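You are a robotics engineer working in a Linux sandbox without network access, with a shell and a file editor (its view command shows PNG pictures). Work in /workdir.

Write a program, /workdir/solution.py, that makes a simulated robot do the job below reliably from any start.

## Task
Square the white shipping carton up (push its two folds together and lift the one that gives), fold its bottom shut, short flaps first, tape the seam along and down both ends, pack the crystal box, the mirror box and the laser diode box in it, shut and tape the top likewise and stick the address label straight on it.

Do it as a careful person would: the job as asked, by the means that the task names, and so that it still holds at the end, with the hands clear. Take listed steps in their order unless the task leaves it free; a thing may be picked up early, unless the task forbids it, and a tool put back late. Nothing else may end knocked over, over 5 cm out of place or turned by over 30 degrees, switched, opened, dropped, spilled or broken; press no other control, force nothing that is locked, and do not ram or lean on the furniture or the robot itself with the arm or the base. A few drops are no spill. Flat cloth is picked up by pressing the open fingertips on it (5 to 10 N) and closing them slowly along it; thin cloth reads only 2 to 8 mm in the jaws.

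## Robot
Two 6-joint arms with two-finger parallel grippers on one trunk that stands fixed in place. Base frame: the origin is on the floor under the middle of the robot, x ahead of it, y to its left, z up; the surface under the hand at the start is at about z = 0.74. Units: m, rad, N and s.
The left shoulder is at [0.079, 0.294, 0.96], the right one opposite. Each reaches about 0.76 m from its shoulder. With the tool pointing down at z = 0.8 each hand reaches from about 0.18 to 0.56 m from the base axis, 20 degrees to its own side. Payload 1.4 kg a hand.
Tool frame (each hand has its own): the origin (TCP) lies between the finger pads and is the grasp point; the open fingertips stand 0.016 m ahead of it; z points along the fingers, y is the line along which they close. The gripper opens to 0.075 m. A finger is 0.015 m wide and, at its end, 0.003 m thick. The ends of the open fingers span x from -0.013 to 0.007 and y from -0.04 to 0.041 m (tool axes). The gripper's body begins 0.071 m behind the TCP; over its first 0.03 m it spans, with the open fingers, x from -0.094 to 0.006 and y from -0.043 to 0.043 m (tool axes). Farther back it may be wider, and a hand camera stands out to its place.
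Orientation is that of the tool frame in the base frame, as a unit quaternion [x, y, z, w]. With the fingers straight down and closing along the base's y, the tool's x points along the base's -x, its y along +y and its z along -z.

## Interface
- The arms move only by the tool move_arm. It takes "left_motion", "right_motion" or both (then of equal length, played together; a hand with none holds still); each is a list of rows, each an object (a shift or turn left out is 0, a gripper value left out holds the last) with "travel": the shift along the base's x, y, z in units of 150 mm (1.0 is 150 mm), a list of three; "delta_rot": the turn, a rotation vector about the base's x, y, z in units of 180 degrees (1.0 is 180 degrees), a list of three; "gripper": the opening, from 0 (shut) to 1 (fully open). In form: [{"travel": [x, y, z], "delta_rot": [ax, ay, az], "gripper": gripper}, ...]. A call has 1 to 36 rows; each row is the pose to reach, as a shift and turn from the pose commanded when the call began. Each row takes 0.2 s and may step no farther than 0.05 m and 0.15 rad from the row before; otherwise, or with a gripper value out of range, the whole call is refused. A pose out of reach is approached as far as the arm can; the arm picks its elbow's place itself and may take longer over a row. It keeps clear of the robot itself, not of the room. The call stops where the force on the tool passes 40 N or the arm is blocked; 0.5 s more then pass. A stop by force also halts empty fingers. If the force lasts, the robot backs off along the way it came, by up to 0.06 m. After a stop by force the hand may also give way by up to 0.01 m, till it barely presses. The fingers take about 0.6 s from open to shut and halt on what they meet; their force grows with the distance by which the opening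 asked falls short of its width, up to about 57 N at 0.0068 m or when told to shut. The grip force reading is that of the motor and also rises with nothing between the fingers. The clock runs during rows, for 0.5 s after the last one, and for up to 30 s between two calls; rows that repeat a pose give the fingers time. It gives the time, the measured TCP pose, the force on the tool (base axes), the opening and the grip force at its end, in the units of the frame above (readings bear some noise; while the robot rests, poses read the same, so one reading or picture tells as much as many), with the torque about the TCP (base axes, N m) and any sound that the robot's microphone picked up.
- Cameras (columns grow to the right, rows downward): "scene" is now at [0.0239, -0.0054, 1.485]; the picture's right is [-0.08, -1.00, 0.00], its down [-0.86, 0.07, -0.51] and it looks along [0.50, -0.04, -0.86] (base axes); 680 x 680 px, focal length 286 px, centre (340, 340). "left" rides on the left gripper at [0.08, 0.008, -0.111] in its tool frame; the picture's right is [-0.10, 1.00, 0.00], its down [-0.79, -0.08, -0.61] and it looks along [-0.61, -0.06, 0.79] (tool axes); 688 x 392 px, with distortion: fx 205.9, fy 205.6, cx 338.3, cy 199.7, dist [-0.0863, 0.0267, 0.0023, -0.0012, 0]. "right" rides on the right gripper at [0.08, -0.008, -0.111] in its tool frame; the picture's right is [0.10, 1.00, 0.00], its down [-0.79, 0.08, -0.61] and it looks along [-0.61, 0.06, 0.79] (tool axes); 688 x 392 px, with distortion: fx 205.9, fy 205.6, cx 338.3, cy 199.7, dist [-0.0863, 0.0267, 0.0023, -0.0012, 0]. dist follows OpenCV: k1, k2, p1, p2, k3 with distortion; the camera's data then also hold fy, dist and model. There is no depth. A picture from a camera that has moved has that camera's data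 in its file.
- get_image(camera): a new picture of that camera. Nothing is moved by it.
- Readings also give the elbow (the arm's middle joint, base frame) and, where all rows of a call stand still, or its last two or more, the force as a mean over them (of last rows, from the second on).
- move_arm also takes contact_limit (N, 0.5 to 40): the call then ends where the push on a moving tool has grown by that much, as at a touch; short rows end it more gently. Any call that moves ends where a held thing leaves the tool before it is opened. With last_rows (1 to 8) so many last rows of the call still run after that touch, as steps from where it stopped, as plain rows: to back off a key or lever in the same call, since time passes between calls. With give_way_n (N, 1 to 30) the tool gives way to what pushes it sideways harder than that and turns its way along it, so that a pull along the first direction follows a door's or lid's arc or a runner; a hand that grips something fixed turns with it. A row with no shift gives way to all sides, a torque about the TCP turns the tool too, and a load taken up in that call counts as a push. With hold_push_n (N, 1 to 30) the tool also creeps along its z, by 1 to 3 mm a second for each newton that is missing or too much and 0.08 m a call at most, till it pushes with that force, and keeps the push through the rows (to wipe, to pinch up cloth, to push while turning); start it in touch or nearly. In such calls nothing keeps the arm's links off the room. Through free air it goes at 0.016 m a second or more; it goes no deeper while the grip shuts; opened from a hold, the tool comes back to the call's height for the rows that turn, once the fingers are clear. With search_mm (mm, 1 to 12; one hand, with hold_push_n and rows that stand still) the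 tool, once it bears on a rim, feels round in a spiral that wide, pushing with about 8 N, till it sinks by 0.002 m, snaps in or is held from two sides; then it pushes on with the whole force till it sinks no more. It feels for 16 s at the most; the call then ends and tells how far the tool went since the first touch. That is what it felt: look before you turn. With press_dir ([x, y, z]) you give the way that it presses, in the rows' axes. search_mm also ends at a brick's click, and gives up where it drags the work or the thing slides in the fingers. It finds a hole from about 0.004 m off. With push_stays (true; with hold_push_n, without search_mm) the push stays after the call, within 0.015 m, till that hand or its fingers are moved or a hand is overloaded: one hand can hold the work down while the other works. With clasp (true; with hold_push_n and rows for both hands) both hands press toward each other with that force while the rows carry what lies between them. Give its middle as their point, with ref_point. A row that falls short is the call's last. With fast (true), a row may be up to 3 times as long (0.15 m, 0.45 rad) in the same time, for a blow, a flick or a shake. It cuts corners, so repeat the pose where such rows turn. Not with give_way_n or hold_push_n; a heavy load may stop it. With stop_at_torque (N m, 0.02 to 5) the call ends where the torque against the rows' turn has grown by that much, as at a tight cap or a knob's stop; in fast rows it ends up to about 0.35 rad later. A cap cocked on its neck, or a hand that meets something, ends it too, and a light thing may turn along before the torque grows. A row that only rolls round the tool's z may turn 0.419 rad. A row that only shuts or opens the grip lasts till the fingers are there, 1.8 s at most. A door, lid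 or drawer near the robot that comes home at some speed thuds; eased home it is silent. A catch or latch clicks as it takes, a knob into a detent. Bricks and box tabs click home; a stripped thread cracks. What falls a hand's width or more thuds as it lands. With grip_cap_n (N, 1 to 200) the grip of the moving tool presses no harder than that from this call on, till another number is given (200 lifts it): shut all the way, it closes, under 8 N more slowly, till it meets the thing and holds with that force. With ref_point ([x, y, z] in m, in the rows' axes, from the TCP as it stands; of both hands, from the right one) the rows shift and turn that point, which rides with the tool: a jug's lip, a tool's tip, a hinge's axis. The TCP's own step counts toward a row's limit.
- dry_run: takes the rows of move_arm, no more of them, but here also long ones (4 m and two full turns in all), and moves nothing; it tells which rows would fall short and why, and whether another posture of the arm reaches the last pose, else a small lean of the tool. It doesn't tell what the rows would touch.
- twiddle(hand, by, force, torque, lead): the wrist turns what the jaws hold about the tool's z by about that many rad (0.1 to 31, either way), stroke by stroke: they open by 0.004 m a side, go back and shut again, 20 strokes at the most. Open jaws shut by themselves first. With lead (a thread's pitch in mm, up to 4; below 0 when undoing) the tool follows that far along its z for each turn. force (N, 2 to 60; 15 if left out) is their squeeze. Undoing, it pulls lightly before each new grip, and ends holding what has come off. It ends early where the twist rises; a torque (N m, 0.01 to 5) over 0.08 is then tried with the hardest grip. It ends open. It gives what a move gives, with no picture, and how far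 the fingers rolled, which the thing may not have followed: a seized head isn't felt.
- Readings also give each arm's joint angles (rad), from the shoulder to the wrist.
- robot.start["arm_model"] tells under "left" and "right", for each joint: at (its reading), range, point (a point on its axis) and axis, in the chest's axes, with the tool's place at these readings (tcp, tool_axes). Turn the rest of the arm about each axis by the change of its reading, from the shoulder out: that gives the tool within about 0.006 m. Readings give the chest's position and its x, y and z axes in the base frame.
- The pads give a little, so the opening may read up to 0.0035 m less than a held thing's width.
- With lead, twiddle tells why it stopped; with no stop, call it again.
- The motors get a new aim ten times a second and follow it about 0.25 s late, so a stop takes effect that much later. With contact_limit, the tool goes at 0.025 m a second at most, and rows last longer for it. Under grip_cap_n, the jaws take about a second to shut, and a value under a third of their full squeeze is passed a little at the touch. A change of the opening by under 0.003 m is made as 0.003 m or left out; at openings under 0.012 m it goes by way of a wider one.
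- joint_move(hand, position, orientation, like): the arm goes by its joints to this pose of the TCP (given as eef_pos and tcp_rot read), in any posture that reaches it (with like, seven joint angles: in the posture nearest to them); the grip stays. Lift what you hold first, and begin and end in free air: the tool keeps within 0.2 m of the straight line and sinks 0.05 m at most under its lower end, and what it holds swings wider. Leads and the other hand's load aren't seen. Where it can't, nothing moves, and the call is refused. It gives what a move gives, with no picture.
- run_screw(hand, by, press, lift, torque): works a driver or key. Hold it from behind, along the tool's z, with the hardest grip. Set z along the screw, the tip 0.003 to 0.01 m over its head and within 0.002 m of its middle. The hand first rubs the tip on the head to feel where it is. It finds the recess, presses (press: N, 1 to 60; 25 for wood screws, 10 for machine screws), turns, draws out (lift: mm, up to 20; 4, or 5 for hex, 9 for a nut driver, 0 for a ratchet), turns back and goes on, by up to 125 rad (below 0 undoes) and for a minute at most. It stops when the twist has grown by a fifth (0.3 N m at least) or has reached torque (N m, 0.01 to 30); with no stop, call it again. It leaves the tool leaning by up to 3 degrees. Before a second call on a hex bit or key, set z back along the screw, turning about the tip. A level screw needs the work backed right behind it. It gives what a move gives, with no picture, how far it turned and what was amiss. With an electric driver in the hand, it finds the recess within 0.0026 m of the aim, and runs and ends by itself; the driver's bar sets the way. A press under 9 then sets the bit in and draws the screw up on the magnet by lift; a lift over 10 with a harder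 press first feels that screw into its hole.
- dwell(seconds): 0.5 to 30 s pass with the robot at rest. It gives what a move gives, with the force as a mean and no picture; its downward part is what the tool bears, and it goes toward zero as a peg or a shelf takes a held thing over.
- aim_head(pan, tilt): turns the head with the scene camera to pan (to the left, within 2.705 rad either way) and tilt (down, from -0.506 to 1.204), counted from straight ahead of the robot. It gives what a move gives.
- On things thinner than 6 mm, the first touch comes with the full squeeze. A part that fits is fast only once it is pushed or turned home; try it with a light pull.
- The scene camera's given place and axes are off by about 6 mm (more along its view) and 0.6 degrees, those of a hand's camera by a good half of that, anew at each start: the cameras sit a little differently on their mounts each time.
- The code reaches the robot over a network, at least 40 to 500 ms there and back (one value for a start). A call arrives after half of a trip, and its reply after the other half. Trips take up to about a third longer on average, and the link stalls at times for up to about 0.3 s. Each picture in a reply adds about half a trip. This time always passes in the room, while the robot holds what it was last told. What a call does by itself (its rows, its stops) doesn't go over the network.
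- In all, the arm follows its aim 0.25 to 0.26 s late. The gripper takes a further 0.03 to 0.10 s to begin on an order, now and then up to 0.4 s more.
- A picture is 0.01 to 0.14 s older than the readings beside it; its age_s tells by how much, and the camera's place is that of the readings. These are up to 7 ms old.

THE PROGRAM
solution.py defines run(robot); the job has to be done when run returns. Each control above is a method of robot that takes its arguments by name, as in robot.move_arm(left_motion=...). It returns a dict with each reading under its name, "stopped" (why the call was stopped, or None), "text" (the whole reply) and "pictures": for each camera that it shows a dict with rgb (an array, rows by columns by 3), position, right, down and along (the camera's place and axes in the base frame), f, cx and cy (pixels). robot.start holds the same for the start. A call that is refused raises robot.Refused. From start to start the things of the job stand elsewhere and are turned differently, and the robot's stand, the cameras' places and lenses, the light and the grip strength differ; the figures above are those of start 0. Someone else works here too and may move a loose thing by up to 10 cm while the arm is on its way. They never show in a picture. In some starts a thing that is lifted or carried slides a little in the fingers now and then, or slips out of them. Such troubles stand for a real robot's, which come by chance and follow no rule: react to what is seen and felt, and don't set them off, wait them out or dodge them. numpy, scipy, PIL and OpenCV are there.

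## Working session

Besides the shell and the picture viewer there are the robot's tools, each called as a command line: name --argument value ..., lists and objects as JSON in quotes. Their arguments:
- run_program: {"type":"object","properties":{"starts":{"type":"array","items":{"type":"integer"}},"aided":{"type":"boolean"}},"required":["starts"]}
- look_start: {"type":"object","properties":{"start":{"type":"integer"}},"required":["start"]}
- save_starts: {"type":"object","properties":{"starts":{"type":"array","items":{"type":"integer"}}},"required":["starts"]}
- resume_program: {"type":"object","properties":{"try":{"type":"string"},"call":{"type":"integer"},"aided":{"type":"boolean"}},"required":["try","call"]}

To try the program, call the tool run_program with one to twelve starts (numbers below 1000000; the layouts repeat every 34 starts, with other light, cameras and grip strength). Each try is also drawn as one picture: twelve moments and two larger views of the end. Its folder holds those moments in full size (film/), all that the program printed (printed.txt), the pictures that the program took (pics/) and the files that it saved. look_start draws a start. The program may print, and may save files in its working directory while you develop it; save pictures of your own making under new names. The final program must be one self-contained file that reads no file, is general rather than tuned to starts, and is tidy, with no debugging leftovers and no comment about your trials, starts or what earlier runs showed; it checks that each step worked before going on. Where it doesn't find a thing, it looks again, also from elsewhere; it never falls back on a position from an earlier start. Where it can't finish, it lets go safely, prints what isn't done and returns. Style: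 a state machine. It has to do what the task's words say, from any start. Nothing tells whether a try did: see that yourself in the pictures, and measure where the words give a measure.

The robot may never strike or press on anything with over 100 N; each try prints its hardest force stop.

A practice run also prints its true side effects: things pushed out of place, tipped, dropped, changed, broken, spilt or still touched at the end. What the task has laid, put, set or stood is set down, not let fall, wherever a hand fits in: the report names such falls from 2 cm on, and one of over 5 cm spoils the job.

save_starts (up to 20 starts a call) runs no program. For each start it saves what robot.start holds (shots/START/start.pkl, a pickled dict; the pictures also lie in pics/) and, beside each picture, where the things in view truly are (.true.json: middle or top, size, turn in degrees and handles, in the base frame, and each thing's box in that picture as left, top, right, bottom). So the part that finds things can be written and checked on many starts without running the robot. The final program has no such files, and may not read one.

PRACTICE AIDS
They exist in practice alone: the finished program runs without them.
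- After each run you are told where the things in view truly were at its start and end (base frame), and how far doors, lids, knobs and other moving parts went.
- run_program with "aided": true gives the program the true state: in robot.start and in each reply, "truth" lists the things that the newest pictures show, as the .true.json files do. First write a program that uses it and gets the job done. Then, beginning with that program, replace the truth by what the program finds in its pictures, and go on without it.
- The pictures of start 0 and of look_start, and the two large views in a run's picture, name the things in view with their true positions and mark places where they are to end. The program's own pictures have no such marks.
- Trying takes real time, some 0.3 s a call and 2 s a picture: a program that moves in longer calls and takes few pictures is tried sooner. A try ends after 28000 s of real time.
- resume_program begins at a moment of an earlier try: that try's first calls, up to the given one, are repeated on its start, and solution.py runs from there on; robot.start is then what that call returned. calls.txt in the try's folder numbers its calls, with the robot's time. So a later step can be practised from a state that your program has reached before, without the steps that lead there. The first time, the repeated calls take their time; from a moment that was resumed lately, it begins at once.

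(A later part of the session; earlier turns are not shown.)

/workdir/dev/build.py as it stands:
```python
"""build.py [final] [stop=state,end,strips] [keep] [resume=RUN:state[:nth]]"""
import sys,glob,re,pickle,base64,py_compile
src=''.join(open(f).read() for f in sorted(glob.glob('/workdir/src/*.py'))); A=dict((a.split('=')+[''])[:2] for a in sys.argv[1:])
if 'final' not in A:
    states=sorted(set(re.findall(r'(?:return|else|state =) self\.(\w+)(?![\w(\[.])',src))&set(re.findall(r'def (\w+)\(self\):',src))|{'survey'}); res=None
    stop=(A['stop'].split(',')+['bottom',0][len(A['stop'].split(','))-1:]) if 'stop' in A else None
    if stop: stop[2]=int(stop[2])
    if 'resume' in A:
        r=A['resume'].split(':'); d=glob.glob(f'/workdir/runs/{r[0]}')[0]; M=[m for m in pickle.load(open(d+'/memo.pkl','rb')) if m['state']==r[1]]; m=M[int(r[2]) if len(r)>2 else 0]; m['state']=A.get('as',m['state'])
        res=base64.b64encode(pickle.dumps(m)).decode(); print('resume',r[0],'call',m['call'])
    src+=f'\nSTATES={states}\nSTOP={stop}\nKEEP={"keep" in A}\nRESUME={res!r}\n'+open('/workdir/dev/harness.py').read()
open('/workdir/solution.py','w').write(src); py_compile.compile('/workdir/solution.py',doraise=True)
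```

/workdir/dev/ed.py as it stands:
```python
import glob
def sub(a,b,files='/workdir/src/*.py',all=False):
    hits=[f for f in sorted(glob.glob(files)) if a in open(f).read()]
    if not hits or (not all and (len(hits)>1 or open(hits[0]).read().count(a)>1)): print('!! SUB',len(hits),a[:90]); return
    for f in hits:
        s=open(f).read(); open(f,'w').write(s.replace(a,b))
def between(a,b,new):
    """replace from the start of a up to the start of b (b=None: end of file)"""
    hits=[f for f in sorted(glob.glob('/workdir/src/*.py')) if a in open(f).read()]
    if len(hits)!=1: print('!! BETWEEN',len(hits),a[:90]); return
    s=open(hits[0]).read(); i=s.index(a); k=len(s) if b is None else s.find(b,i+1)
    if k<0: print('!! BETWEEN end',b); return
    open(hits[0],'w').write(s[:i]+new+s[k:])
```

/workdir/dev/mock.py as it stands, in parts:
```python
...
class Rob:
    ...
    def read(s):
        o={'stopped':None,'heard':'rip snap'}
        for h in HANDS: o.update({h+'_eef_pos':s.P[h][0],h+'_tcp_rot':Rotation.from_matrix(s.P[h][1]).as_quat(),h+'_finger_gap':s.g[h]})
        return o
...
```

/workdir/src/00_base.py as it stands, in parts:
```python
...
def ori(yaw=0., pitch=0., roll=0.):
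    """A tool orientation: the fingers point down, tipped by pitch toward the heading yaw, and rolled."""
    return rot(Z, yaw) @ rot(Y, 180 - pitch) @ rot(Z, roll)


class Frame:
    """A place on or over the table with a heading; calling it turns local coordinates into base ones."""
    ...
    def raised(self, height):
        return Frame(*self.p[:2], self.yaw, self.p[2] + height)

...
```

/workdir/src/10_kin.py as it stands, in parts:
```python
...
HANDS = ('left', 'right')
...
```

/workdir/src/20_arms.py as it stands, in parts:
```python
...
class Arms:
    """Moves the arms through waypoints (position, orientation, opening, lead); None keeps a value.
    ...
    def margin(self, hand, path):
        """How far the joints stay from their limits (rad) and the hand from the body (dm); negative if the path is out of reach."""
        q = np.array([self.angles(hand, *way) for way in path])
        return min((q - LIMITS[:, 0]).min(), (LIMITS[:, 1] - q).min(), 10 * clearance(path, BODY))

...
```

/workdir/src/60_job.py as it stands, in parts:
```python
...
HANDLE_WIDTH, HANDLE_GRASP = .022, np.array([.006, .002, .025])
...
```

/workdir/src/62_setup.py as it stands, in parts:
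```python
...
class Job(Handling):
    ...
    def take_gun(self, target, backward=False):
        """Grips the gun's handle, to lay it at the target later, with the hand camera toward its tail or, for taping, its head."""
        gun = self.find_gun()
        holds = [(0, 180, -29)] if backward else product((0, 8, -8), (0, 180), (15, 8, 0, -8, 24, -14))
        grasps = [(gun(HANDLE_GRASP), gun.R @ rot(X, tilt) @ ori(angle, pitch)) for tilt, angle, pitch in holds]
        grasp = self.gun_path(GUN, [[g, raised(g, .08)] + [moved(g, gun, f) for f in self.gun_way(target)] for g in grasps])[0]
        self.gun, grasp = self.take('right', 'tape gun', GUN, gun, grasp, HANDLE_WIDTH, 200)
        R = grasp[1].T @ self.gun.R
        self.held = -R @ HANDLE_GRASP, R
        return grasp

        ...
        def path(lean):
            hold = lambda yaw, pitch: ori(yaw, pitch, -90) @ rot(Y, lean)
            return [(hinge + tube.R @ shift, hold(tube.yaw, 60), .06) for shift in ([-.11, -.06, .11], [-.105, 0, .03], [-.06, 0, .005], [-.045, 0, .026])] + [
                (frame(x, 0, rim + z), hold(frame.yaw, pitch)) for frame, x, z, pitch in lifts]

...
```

```bash
cd /workdir; cat > /tmp/m.py <<'E'
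import glob
exec(''.join(open(f).read() for f in sorted(glob.glob('/workdir/src/*.py'))))
a=Arms.__new__(Arms); a.error={h:np.zeros(9) for h in HANDS}
for pitch in (-20,-28):
    out=[]
    for sx in (.41,.37):
      spot=Frame(sx,-.105,0)
      for ang in (-100,-110,-130):
        for x,y in ((-.05,-.32),(-.05,-.37),(.05,-.32),(.05,-.37),(-.01,-.36)):
            g=Frame(*spot(x,y)[:2],ang); w=(g(HANDLE_GRASP),g.R@ori(180,pitch))
            out.append(np.degrees(a.margin('right',[w,raised(w,.03),raised(w,.135)])))
    g=Frame(.275,-.465,-130); w=(g(HANDLE_GRASP),g.R@ori(180,pitch))
    print(pitch,np.round(out).astype(int).tolist(),np.degrees(a.margin('right',[w,raised(w,.135)])))
E
python3 /tmp/m.py; cat src/30_view.py
```

```text
-20 [32, 23, 23, 25, 26, 29, 31, 16, 18, 27, 20, 21, 3, 3, 16, 31, 21, 28, 25, 25, 32, 31, 23, 24, 31, 24, 26, 12, 12, 21] 28.818555346169816
-28 [34, 26, 23, 27, 29, 28, 32, 14, 17, 26, 16, 18, -5, -4, 11, 36, 24, 29, 28, 28, 31, 35, 21, 24, 31, 20, 23, 6, 8, 18] 26.826036606078432

# ---------------------------------------------------------------- seeing

def ramp(value, low, high):
    return np.clip((value - low) / (high - low), 0, 1)


def sample(image, uv):
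    flat = np.asarray(uv, np.float32).reshape(-1, np.shape(uv)[-2], 2)
    out = cv2.remap(image, flat[..., 0], flat[..., 1], cv2.INTER_LINEAR, borderMode=cv2.BORDER_CONSTANT)
    return out.reshape(np.shape(uv)[:-1] + image.shape[2:])


def block(x, y, z):
    """The corners of a box with the given ranges; a single number is a half width."""
    x, y = ((-v, v) if np.isscalar(v) else v for v in (x, y))
    return np.array([[a, b, c] for a in x for b in y for c in z], float)


def spread(x, y, z, count=6):
    """Points spread evenly through a block."""
    corners = block(x, y, np.ravel(z))
    return corners.min(0) + np.ptp(corners, axis=0) * np.array(list(np.ndindex(count, count, count))) / (count - 1)


def disc(x, y, radius, heights):
    return np.array([[x + radius * cos(a), y + radius * sin(a), z] for a in range(0, 360, 20) for z in heights])


class Part:
    """A convex part of a thing, told by the colours inside and outside its outline.

    Where the outline runs inside the hull of `hidden`, something may cover it, and it isn't used.
    """

    def __init__(self, corners, inside, outside, hidden=None):
        self.corners, self.inside, self.outside, self.hidden = corners, inside, outside, hidden


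def camera_pose(shot, mount):
    """The place and axes of a camera that is shifted and turned by mount from where it is said to be."""
    R = Rotation.from_matrix(np.column_stack([shot[k] for k in ('right', 'down', 'along')])).as_matrix()
    return np.array(shot['position']) + R @ mount[:3], R @ turn(mount[3:])


class View:
    """A picture with its camera."""

    def __init__(self, shot, p, R):
        self.shot, self.rgb, self.p, self.R = shot, np.asarray(shot['rgb'], np.float32), p, R
        self.focal = np.array([shot['f'], shot.get('fy', shot['f'])], float)
        self.centre = np.array([shot['cx'], shot['cy']], float) - .5
        self.dist = np.array(shot.get('dist', np.zeros(5)), float)
        self.colours = {}

    def as_from(self, p, R):
        """Moves points so that they show in this view as they would from another place and axes."""
        return lambda points: self.p + (points - p) @ R @ self.R.T

    def px(self, points):
        c = (np.asarray(points) - self.p) @ self.R
        xy = c[..., :2] / np.maximum(c[..., 2:], 1e-3)
        if self.dist.any():
            k1, k2, p1, p2, k3 = self.dist
            x, y = xy[..., 0], xy[..., 1]
            r2 = x * x + y * y
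            k = 1 + r2 * (k1 + r2 * (k2 + r2 * k3))
            xy = np.stack([x * k + 2 * p1 * x * y + p2 * (r2 + 2 * x * x), y * k + p1 * (r2 + 2 * y * y) + 2 * p2 * x * y], -1)
        return xy * self.focal + self.centre

    def ground(self, uv, z):
        """The points at height z that are seen at these pixels."""
        K = np.array([[self.focal[0], 0, self.centre[0]], [0, self.focal[1], self.centre[1]], [0, 0, 1]])
        xy = cv2.undistortPoints(np.asarray(uv, float).reshape(-1, 1, 2), K, self.dist).reshape(-1, 2)
        rays = np.column_stack([xy, np.ones(len(xy))]) @ self.R.T
        return self.p + rays * ((z - self.p[2]) / rays[:, 2:])

    def sort_colours(self, white, wood):
        """Makes a map from 0 to 1 for each colour that matters, given how the card and the table look."""
        r, g, b = np.moveaxis((self.rgb + 4) / (white + 4), 2, 0)
        wr, wg, wb = (wood + 4) / (white + 4)
        pale = np.log(b / r / (wb / wr)) / np.log(wr / wb)
        tint = np.log(g / r) - (1 - np.clip(pale, -1, 1)) * np.log(wg / wr)
        neutral = ramp(pale, .35, .65) * ramp(pale, 1.6, 1.35) * ramp(abs(tint), .25, .15)
        self.colours = {
            'white': neutral * ramp(g, .42, .54),
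            'grey': neutral,
            'dark': ramp(pale, .4, .65) * ramp(np.maximum(np.maximum(r, g), b), .5, .38) * ramp(abs(tint), .35, .2),
            'wood': ramp(pale, .6, .35) * ramp(abs(tint), .3, .2) * ramp(r / wr, .3, .45),
            'bare': ramp(abs(pale), .3, .2) * ramp(abs(tint), .12, .07) * ramp(r / wr, .55, .68),
            'tape': ramp(pale, .2, -.15) * ramp(g / r, .35, .45) * ramp(r, .25, .35),
            'brown': ramp(pale, .55, .3),
            'red': ramp(g / r, .56, .42) * ramp(b / g, .5, .7) * ramp(r, .15, .25),
            'green': ramp(g / np.maximum(r, b), 1.15, 1.4),
            'blue': ramp(b / np.maximum(r, g), 1.2, 1.5) * ramp(b, .2, .3),
            'any': np.ones_like(r)}
        self.colours = {k: v.astype(np.float32) for k, v in self.colours.items()}
        return self

    def map(self, colour):
        return 1 - self.colours[colour[4:]] if colour.startswith('not ') else self.colours[colour]

    def share(self, colour, points):
        """How much of the points, given in the base frame, shows this colour."""
        return float(sample(self.map(colour), self.px(points)).mean())

    def outline(self, part, place, spacing=4.):
        """Points on the part's outline, in its own frame, and the outward directions in the picture."""
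        if ((place(part.corners) - self.p) @ self.R[:, 2]).min() < .01:
            return np.zeros((0, 3)), np.zeros((0, 2))
        uv = self.px(place(part.corners))
        hull = cv2.convexHull(uv.astype(np.float32), returnPoints=False)[:, 0]
        ends = np.roll(hull, -1)
        along = np.concatenate([[0], np.cumsum(np.linalg.norm(uv[ends] - uv[hull], axis=1))])
        stations = np.linspace(0, along[-1], int(np.clip(along[-1] / spacing, 24, 140)), endpoint=False) + .3
        edge = np.searchsorted(along, stations) - 1
        t = ((stations - along[edge]) / np.diff(along)[edge])[:, None]
        a, b = part.corners[hull[edge]], part.corners[ends[edge]]
        points = a + t * (b - a)
        here = self.px(place(points))
        normals = (self.px(place(points + .01 * (b - a))) - here)[:, ::-1] * [1, -1]
        normals /= np.linalg.norm(normals, axis=1)[:, None]
        normals *= np.sign(((here - uv.mean(0)) * normals).sum(1))[:, None]
        free = ((here > 0) & (here < self.rgb.shape[1::-1])).all(1)
        if part.hidden is not None:
            cover = cv2.convexHull(self.px(place(part.hidden)).astype(np.float32))
            free &= [cv2.pointPolygonTest(cover, tuple(map(float, q)), False) < 0 for q in here + 1.5 * normals]
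        return points[free], normals[free]

    def edges(self, part, uv, normals, reach):
        """For each outline point, the part's edge within reach along the normal, and whether there is one."""
        steps = np.arange(-reach - 2.5, reach + 2.51, .5)
        lines = uv[:, None] + steps[None, :, None] * normals[:, None]
        across = normals[:, None, ::-1] * [1, -1]
        rgb = sum(sample(self.rgb, lines + k * across) for k in (-1, 0, 1)) / 3
        strength = np.linalg.norm(rgb[:, 7:-3] - rgb[:, 3:-7], axis=2)
        if self.colours:
            inside, outside = sample(self.map(part.inside), lines), sample(self.map(part.outside), lines)
            fitting = np.maximum(inside[:, :-10], inside[:, 2:-8]) * np.maximum(outside[:, 10:], outside[:, 8:-2])
        else:
            fitting = np.ones_like(strength)
        steps, best = steps[5:-5], (strength * fitting).argmax(1)
        peak = np.take_along_axis(strength, best[:, None], 1)
        weight = np.maximum(strength - .6 * peak, 0) * (abs(steps - steps[best][:, None]) < 1.6)
        offset = (weight * steps).sum(1) / (weight.sum(1) + 1e-9)
        found = (peak[:, 0] > 12) & (fitting[np.arange(len(best)), best] > .4) & (abs(offset) < reach - .4)
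        return uv + offset[:, None] * normals, found

    def locate(self, parts, near, radius, turns, step=.008, gap=3.):
        """Finds a thing that stands within radius of a place, turned by one of the angles from it.

        Gives its frame and the share of its outline that was found.
        """
        grid = np.arange(-radius, radius + 1e-9, step)
        shifts = np.array([[x, y, 0] for x in grid for y in grid if np.hypot(x, y) <= radius + step])
        soft = {k: cv2.blur(self.map(k), (3, 3)) for part in parts for k in (part.inside, part.outside)}
        candidates = []
        for angle in turns:
            frame, score = Frame(*near.p[:2], near.yaw + angle), np.zeros(len(shifts))
            for part in parts:
                points, normals = self.outline(part, frame, 9.)
                if len(points):
                    uv = self.px(frame(points) + shifts[:, None])
                    score += (sample(soft[part.inside], uv - gap * normals) * sample(soft[part.outside], uv + gap * normals)).sum(1)
            candidates.append((score.max(), frame.pose + shifts[score.argmax()]))
        candidates.sort(key=lambda c: -c[0])
        pose, share = max((fit([(self, parts, lambda v: Frame(*v))], guess, [.03, .03, 15]) for _, guess in candidates[:3]),
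                          key=lambda fitted: fitted[1])
        return Frame(*pose), share

    def patches(self, colour, z, least_area, hands=HANDS):
        """The middles, at height z, of the patches of a colour that lie within range of the hands, largest first."""
        count, _, stats, middles = cv2.connectedComponentsWithStats((self.colours[colour] > .5).astype(np.uint8))
        found = []
        for size, middle in zip(stats[1:, cv2.CC_STAT_AREA], middles[1:]):
            point = self.ground(middle, z)[0]
            area = size * ((point - self.p) @ self.R[:, 2]) ** 2 / self.focal.prod()
            if area > least_area and min(np.linalg.norm((point - shoulder(h))[:2]) for h in hands) < .75:
                found.append((area, point))
        return sorted(found, key=lambda patch: -patch[0])



def fit(cases, guess, spread, reaches=(6, 4, 2.5)):
    """Refines the numbers for which, in each case (view, parts, place), place(numbers) lays the parts on their edges.

    Gives the numbers and the share of the outlines that was found.
    """
    values, spread, share = np.array(guess, float), np.array(spread, float), 0.
    for reach in reaches:
        seen, total = [], 0
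        for view, parts, place in cases:
            marked, placed = [np.zeros((0, 7))], place(values)
            for part in parts:
                points, normals = view.outline(part, placed)
                if len(points):
                    marks, found = view.edges(part, view.px(placed(points)), normals, reach)
                    marked.append(np.column_stack([points, normals, marks])[found])
                total += len(points)
            seen.append(np.concatenate(marked))
        if sum(map(len, seen)) < 6:
            return values, 0.

        def misses(v):
            return np.concatenate([((view.px(place(v)(s[:, :3])) - s[:, 5:]) * s[:, 3:5]).sum(1)
                                   for (view, _, place), s in zip(cases, seen)])

        def costs(v):
            miss = misses(v) * 6 / reach
            return np.append(np.sign(miss) * np.sqrt(np.log1p(miss ** 2)), (v - guess) / spread)

        values = least_squares(costs, values, x_scale=spread, max_nfev=20).x
        share = np.sum(abs(misses(values)) < 1.2) / total
    return values, share
```

```bash
cd /workdir; cat src/40_things.py; sed -n 246,256p src/62_setup.py
```

```text
# ---------------------------------------------------------------- the things

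PLATFORM = block((-.0705, .1555), .4047, (.893,))
BODY = [(Frame(0, 0, 0, 0), block((-.1, .172), .43, (0, .857)))]
LONG, WIDE, WALL, FLAP = .1115, .078, .051, .075
BOXES = {'mirror box': ('red', (.05, .05, .035)), 'laser diode box': ('blue', (.065, .045, .03)),
         'crystal box': ('green', (.085, .04, .035))}
FLAT_HALF, FLAT_SHIFT = np.array([.1268, .1833]), .0745
FLAT = [Part(block(*FLAT_HALF, (.0075,)) - block(0, FLAT_HALF[1], (0,))[:, 1:2] * .016 * Z, 'white', 'wood')]
FINGERS = [np.array([[.005, -.001, .016], [.005, .0025, .016], [-.035, 0, -.02], [.006, .0095, -.02]]) * [1, side, 1]
           + side * OPEN / 2 * Y for side in (1, -1)]
HAND_LINE = np.array([(.095, 0, -.1), (.095, .02, -.1), (.006, .043, -.1), (.006, .064, -.055), (.006, .05, -.02), (.007, .041, .016),
                      (-.013, .041, .016), (-.045, .04, -.02), (-.07, .042, -.045), (-.094, .043, -.071), (-.094, 0, -.071)])
HAND_SHAPE = np.concatenate([np.linspace(HAND_LINE[:-1], HAND_LINE[1:], 5).reshape(-1, 3) * [1, side, 1] for side in (1, -1)])
CAMERA_SHAPE = np.array([[x, y, z] for x, z in ((.097, -.098), (.118, -.122), (.085, -.15)) for y in (-.03, 0, .03)])
GUN_SHAPE = block((-.06, .25), (-.045, .085), (0, .058))
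FEEDER_SHAPE = block((-.06, .085), .06, (0, .076))
ROOM_WALL = block((.01, 1), 1, (0, 1))
GUN = [Part(block((-.058, .07), (-.008, .012), (.013, .041)), 'red', 'not red'),
       Part(disc(.13, .029, .039, (.05,)), 'red', 'not red')]
OVERTURNED_GUN = [Part(block((-.058, .058), (-.012, .008), (.015, .043)), 'red', 'not red'),
                  Part(np.array([[.058, .012, .055], [.058, -.04, .055], [.155, -.04, .055], [.232, .035, .055]]), 'grey', 'not grey')]
LABEL_HALF, LABEL_HEIGHT = np.array([.057, .038]), .075
FEEDER = [Part(block((-.06, .055), LABEL_HALF[1], (LABEL_HEIGHT,)), 'white', 'not white'),
          Part(block((-.025, .083), .059, (0, .071)), 'dark', 'wood', block(*LABEL_HALF + .007, (LABEL_HEIGHT,)))]


def box_parts(name):
    colour, (length, width, height) = BOXES[name]
    corners = block(length / 2, width / 2, (0, height))
    return [Part(corners, colour, 'not ' + colour), Part(corners, 'not wood', 'wood')]


def gun_on_edge(pitch):
    """The tape gun's handle and roll as it stands on the roll, with its nose raised by pitch and its plate toward -y."""
    handle, roll = ((shape - [.13, .029, .029]) @ (rot(Y, -pitch) @ rot(X, -90)).T
                    for shape in (GUN[0].corners, disc(.13, .029, .056, (.006, .054))))
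    shift = .056 * Z - handle.mean(0) * X
    return [Part(handle + shift, 'red', 'not red'), Part(roll + shift, 'tape', 'not tape')]


def lying_parts(bottom_shut):
    """The carton on a long wall; once its bottom is shut, that end is toward +x."""
    return [Part(block((-WALL - FLAP, WALL + (.003 if bottom_shut else FLAP)), LONG, (.002, 2 * WIDE - .002)), 'white', 'wood')]


def standing_parts(rim, flaps):
    """The carton with its upper hinges at height rim; its upper flaps are 'up', 'long ones up', 'loose' or 'shut'."""
    body, whole = block(WIDE, LONG, (0, rim)), block(WIDE, LONG, (0, rim + FLAP))
    if flaps == 'up':
        return [Part(np.r_[block(WIDE, LONG - .001, (0, rim)), block(WIDE - .003, LONG - .003, (rim + FLAP - .001,))], 'white', 'wood')]
    if flaps == 'long ones up':
        long_flaps = [block((side * (WIDE - .003),) * 2, LONG - .004, (rim, rim + FLAP - .001)) for side in (1, -1)]
        return [Part(shape, 'white', 'wood', block(WIDE, LONG - .01, (.02, rim + FLAP - .015))) for shape in (body, *long_flaps)]
    return [Part(body, 'white', 'wood', whole if flaps == 'loose' else None)]


def carry(p, R, old, new):
    """Where a pose gets to that rides with a tool from its old pose to a new one."""
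    return new[0] + new[1] @ old[1].T @ (p - old[0]), new[1] @ old[1].T @ R


class Eyes:
    """Takes pictures. The scene camera is trued on the robot's own platform, and the hands on what that camera sees."""

    def __init__(self, robot, arms):
        self.robot, self.arms, self.white, self.wood = robot, arms, None, None
        self.mount = {camera: np.zeros(6) for camera in ('scene', *HANDS)}

    def look(self, camera='scene'):
        shot = self.robot.get_image(camera=camera)['pictures'][camera]
        p, R = camera_pose(shot, self.mount[camera])
        if camera in HANDS:
            p, R = carry(p, R, self.arms.reading(camera), self.arms.pose(camera))
        view = View(shot, p, R)
        return view if self.white is None else view.sort_colours(self.white, self.wood)

    def true_hand(self, hand, lookouts, landmarks):
        """Finds the arm's error and its camera's mount from how the landmarks and the fingers look from several poses."""
        cases = []
        for way in lookouts:
            self.arms.move(by_joints=True, hold=1, **{hand: [(*way, OPEN)]})
            view, (p, R) = self.look(hand), self.arms.reading(hand)

            def room(v, view=view, said=(p, R), q=joints(hand, p, R)):
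                place, axes = tool_pose(hand, q + v[:6])
                return view.as_from(*carry(*camera_pose(view.shot, v[9:]), said, (place + v[6:9], axes)))

            cases += [(view, landmarks, room), (view, [Part(p + finger @ R.T, 'dark', 'not dark') for finger in FINGERS],
                                                lambda v, view=view: view.as_from(*camera_pose(view.shot, v[9:])))]
        values, share = fit(cases, np.zeros(15), np.repeat([.015, .07, .015, .004, .005], 3), (30, 18, 12, 8, 5, 3, 2.5))
        if share < .22:
            raise Failed(f"the {hand} hand's pictures don't agree with the scene camera's")
        self.arms.error[hand], self.mount[hand] = values[:9], values[9:]
        self.arms.slacken(hand)

    def true_scene(self):
        """Finds the scene camera's mount and learns the colours of the card and the table; gives the picture it took."""
        self.white = None
        view = self.look()
        mount, share = fit([(view, [Part(PLATFORM, 'any', 'any')], lambda v: view.as_from(*camera_pose(view.shot, v)))],
                           np.zeros(6), [.006, .006, .012, .01, .01, .01], (12, 6, 3, 2.5))
        if share > .45:
            self.mount['scene'], view = mount, View(view.shot, *camera_pose(view.shot, mount))
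        spots = np.array([[x, y, TABLE] for x in np.arange(.3, .58, .01) for y in np.arange(-.45, .3, .01)])
        rgb = sample(view.rgb, view.px(spots))
        r, g, b = rgb.T + 1
        wood = rgb[(b < .6 * r) & (g > .55 * r) & (g < .88 * r)]
        white = rgb[(b > .66 * r) & (b < 1.1 * r) & (g > np.median(wood[:, 1]))] if len(wood) else []
        if min(len(wood), len(white)) < 20:
            raise Failed('the table with the carton is not in view')
        self.white, self.wood = np.median(white, axis=0), np.median(wood, axis=0)
        return view.sort_colours(self.white, self.wood)


def find_flat(view):
    """The flat carton's middle, its x across the flaps and its y toward the upper layer's short panel."""
    found = [view.locate(FLAT, Frame(*point[:2], 0), .06, range(0, 180, 6), .012, 4.)
             for _, point in view.patches('white', TABLE, .02)[:4]]
    if not found or max(share for _, share in found) < .6:
        found.append(view.locate(FLAT, Frame(.42, -.15, 0), .25, range(0, 180, 6), .012, 4.))
    frame, share = max(found, key=lambda f: f[1])
    if share < .35:
        return None
    slit = []
    for side in (1, -1):
        strip = [[x, side * y, .01] for y in np.arange(.018, .052, .002) for x in np.r_[-.115:-.06:.006, .06:.115:.006]]
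        grey = sample(view.rgb, view.px(frame(strip)))[:, 1].reshape(17, -1).mean(1)
        slit.append(np.median(grey) - grey.min())
    guess = [*frame.p[:2], wrap(frame.yaw + (0 if slit[0] > slit[1] else 180))]
    return Frame(*fit([(view, FLAT, lambda v: Frame(*v))], guess, [.03, .03, 15], (3, 2.5))[0])


def find_tube(view, near, bottom_shut):
    """The carton lying on a long wall: the middle of that wall, and the angle to which the end walls are raised."""
    def place(v):
        return lambda points: Frame(*v[:3])(points + points[:, 2:] * [0, -cos(v[3]), sin(v[3]) - 1])

    def fitted(opening):
        sheared = Part(place([0, 0, 0, opening])(parts[0].corners) - TABLE * Z, 'white', 'wood')
        start, _ = view.locate([sheared], near, .15, range(-36, 37, 6), .01, 4.)
        return fit([(view, parts, place)], [*start.pose, opening], [.03, .03, 15, 20], (9, 6, 4, 2.5))

    parts = lying_parts(bottom_shut)
    values, share = max(map(fitted, (90,) if bottom_shut else (90, 68, 46, 24)), key=lambda found: found[1])
    top = sample(view.rgb, view.px(place(values)(spread((-.1, .035), .085, 2 * WIDE))))[:, 1]
    even = np.percentile(top, 10) > .82 * np.percentile(top, 90)
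    return (Frame(*values[:3]), values[3]) if share > .3 and even and not is_flat(view, near) else None


def is_flat(view, near):
    return view.locate(FLAT, near, .2, range(-36, 37, 6), .012, 4.)[1] > .55


def find_carton(view, near, rim, flaps, loose):
    """The middle of the standing carton, and the angle between its walls, which may vary as long as it is loose."""
    def place(v):
        return lambda points: Frame(*v[:3])(points + points[:, :1] * [sin(v[3]) - 1, -cos(v[3]), 0] * loose)

    parts = standing_parts(rim, flaps)
    start, _ = view.locate(parts, near, .13, range(-42, 43, 6), .008, 3.)
    values, share = max((fit([(view, parts, place)], [*start.pose, a], [.03, .03, 15, 20], (8, 6, 4, 2.5))
                         for a in ((60, 75, 90) if loose else (90,))), key=lambda fitted: fitted[1])
    return (Frame(*values[:3]), values[3]) if share > .3 else None


def find_box(view, name, gun):
    colour, (length, width, height) = BOXES[name]
    found = [view.locate(box_parts(name), Frame(*point[:2], 0), .03, range(0, 180, 10), .004, 1.5)
             for area, point in view.patches(colour, TABLE + .7 * height, 2e-4, ['left'])
             if area < 2 * length * width and np.linalg.norm(gun.local(point) * [.45, 1, 0] - [.025, .01, 0]) > .06][:5]
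    frame, share = max(found, key=lambda f: f[1], default=(None, 0))
    return frame if share > .45 else None


def shows_inside(view, carton, name):
    """Whether a box's colour shows through the opening of the upright carton."""
    return view.share(BOXES[name][0], carton(spread(WIDE - .008, LONG - .011, (.02, .035), 28))) > .004


def find_gun(view):
    """The middle of the tape gun's handle, with x toward its head, and the parts that it shows."""
    best, most = None, .45
    for parts in (GUN, OVERTURNED_GUN, *map(gun_on_edge, (22, 35, -52))):
        for _, point in view.patches('red', TABLE + parts[0].corners[:, 2].mean() + .012, .0012)[:3]:
            frame, share = view.locate(parts, Frame(*point[:2], 0), .05, range(0, 360, 8), .007, 2.)
            if share > most:
                best, most = (frame, parts), share
        if most > .78:
            break
    return best


def find_label(view):
    """The label on its feeder, with x from its free end into the feeder."""
    found = [view.locate(FEEDER, Frame(*point[:2], 0), .03, range(0, 360, 8), .005, 2.)
             for area, point in view.patches('white', TABLE + LABEL_HEIGHT, .002) if area < .015][:5]
    frame, share = max(found, key=lambda f: f[1], default=(None, 0))
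    return frame if share > .45 else None


def refine(view, parts, frame):
    """The frame of a thing that is expected at about this one, or None if it isn't there. Glare may wash its colour out."""
    within = max(.025, .4 * np.ptp(parts[0].corners[:, 0]))
    for shown in (parts, [Part(part.corners, 'not wood', 'any') for part in parts]):
        pose, share = fit([(view, shown, lambda v: Frame(*v))], frame.pose, [.015, .015, 8], (14, 8, 4, 2.5))
        if share > .35 and Frame(*pose).off(frame) < .025:
            return Frame(*pose)
    found, share = view.locate(parts, frame, within, range(-12, 13, 4), .005)
    return found if share > .5 and found.off(frame) < within else None


def refit_held(view, parts, tool, held):
    """The place and axes, in the tool's frame, of a thing that may have slid between the pads; None if it isn't there."""
    def pose(v):
        return turn(v[3:]) @ held[0] + v[:3], turn(v[3:]) @ held[1]

    def place(v):
        p, R = pose(v)
        return lambda points: tool[0] + (p + points @ R.T) @ tool[1].T

    values, share = max((fit([(view, parts, place)], [0, 0, 0, 0, pivot, 0], [.01, .002, .008, .02, .15, .02], (16, 10, 6, 4, 2.5))
                         for pivot in (-.15, 0, .15)), key=lambda fitted: fitted[1])
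    return pose(values) if share > .25 else None


def bare_table(view):
    """The pixels that show the bare table top."""
    shades = np.log(cv2.GaussianBlur(view.rgb, (0, 0), 1.2) + 8)
    even = np.linalg.norm(cv2.morphologyEx(shades, cv2.MORPH_GRADIENT, np.ones((3, 3))), axis=2) < .15
    _, labels = cv2.connectedComponents((even & (view.colours['bare'] > .4)).astype(np.uint8), connectivity=4)
    u, v = view.px(spread((.25, .7), (-.5, .3), TABLE)).round().astype(int).T
    near = labels[v.clip(0, len(labels) - 1), u.clip(0, labels.shape[1] - 1)]
    return (labels == np.bincount(near[near > 0]).argmax()).astype(np.uint8)


def table_end(view):
    """The table's left end, where a wall of the room may stand."""
    hull = view.ground(cv2.convexHull(cv2.findNonZero(bare_table(view)))[:, 0].astype(float), TABLE)
    corners = cv2.boxPoints(cv2.minAreaRect(hull[:, :2].astype(np.float32)))
    along = max((corners[i] - corners[i - 1] for i in range(4)), key=lambda side: side[1])
    return Frame(*corners.mean(0) + along / 2, heading(along))


def free_table(view, movable):
    """Gives a function that tells how far points are from the table's edges and from whatever stands on it.

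    What lies within the movable sets of corners counts as bare table.
    """
    bare = bare_table(view)
    grid = np.stack(np.meshgrid(np.arange(-.4, 1., .005), np.arange(-1., .8, .005), [TABLE], indexing='ij'), -1)[:, :, 0]
    pixels = np.clip(view.px(grid).round().astype(int), 0, np.array(bare.shape[::-1]) - 1)
    table = cv2.fillConvexPoly(np.zeros_like(bare), cv2.convexHull(cv2.findNonZero(bare)), 1)
    for corners in movable:
        hull = cv2.convexHull(view.px(corners).astype(np.int32))
        cv2.polylines(cv2.fillConvexPoly(bare, hull, 1), [hull], True, 1, 18)
    bare = cv2.morphologyEx(bare, cv2.MORPH_CLOSE, np.ones((5, 5))) & table
    distance = .005 * cv2.distanceTransform(bare[pixels[..., 1], pixels[..., 0]], cv2.DIST_L2, 5)
    return lambda points: sample(distance, ((np.reshape(points, (-1, 3)) - grid[0, 0]) / .005)[:, 1::-1])


def clearance(path, solids):
    """How far the open hand stays from solids, each a frame and its corners, at the waypoints of a path."""
    shape = HAND_SHAPE if solids is BODY else np.r_[HAND_SHAPE, CAMERA_SHAPE]
    points = np.concatenate([p + shape @ R.T for p, R, *_ in path])
    return min((np.maximum(corners.min(0) - frame.local(points), frame.local(points) - corners.max(0)).max(1).min()
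                for frame, corners in solids), default=1.)
        arms, flat = self.arms, self.search('flat carton', find_flat, 'right')
        target = Frame(*self.spot(.005, .008 - FLAT_SHIFT)[:2], self.spot.yaw)
        angle = wrap(target.yaw - flat.yaw)
        if flat.off(target) < .013 and abs(angle) < 4.5:
            return self.square_up
        target = self.short_of_feeder(target, FLAT_HALF + .008, -angle)
        angle = 0 if abs(angle) > 35 and flat.off(target) > .04 else np.clip(angle, -55, 55)

        def strokes(hand, angle, bias):
            s, across = SIDE[hand], rot(Z, self.spot.yaw + bias - angle / 2) @ Y
            across *= min(.15, (FLAT_HALF / (abs(across @ flat.R)[:2] + 1e-6)).min() - .025)
```

```bash
cd /workdir; python3 - <<'E'
import sys; sys.path.insert(0,'dev')
from ed import *
sub("holds = [(0, 180, -29)] if backward","holds = [(0, 180, -28), (0, 180, -20)] if backward")
E
python3 dev/build.py; cat dev/sum.sh
```

```text
#!/bin/bash
# sum.sh RUNPREFIX : one line of states per start
for d in /workdir/runs/$1*; do echo "## $(basename $d): $(grep '^==\|^!!' $d/log.txt | sed -E 's/^== ([a-z_]+) .*/\1/; s/^!! [a-z_]+ (Failed)?/!!/' | sed -E 's/check_/c_/; s/fold_short_flaps/short/; s/fold_long_flaps/long/; s/turn_carton/turn/' | cut -c1-70 | uniq -c | awk '{c=$1; $1=""; printf "%s%s", $0, (c>1?"x"c:"")}' | sed 's/survey make_room clear_gun slide_flatx2 square_up/START/; s/tape c_tape turnx3 tape c_tape/TAPED/g; s/tip_over c_tipped stand_up c_standing/TIPPED/; s/pack c_packing pack c_packing pack c_packing/PACKED/; s/return_gunx2 stick_label c_label/FINISHED/')"; grep -h "taped\|askew" $d/log.txt | awk '{printf "%s %.2f %.2f; ", $1,$2,$3} END{print ""}'; done
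```

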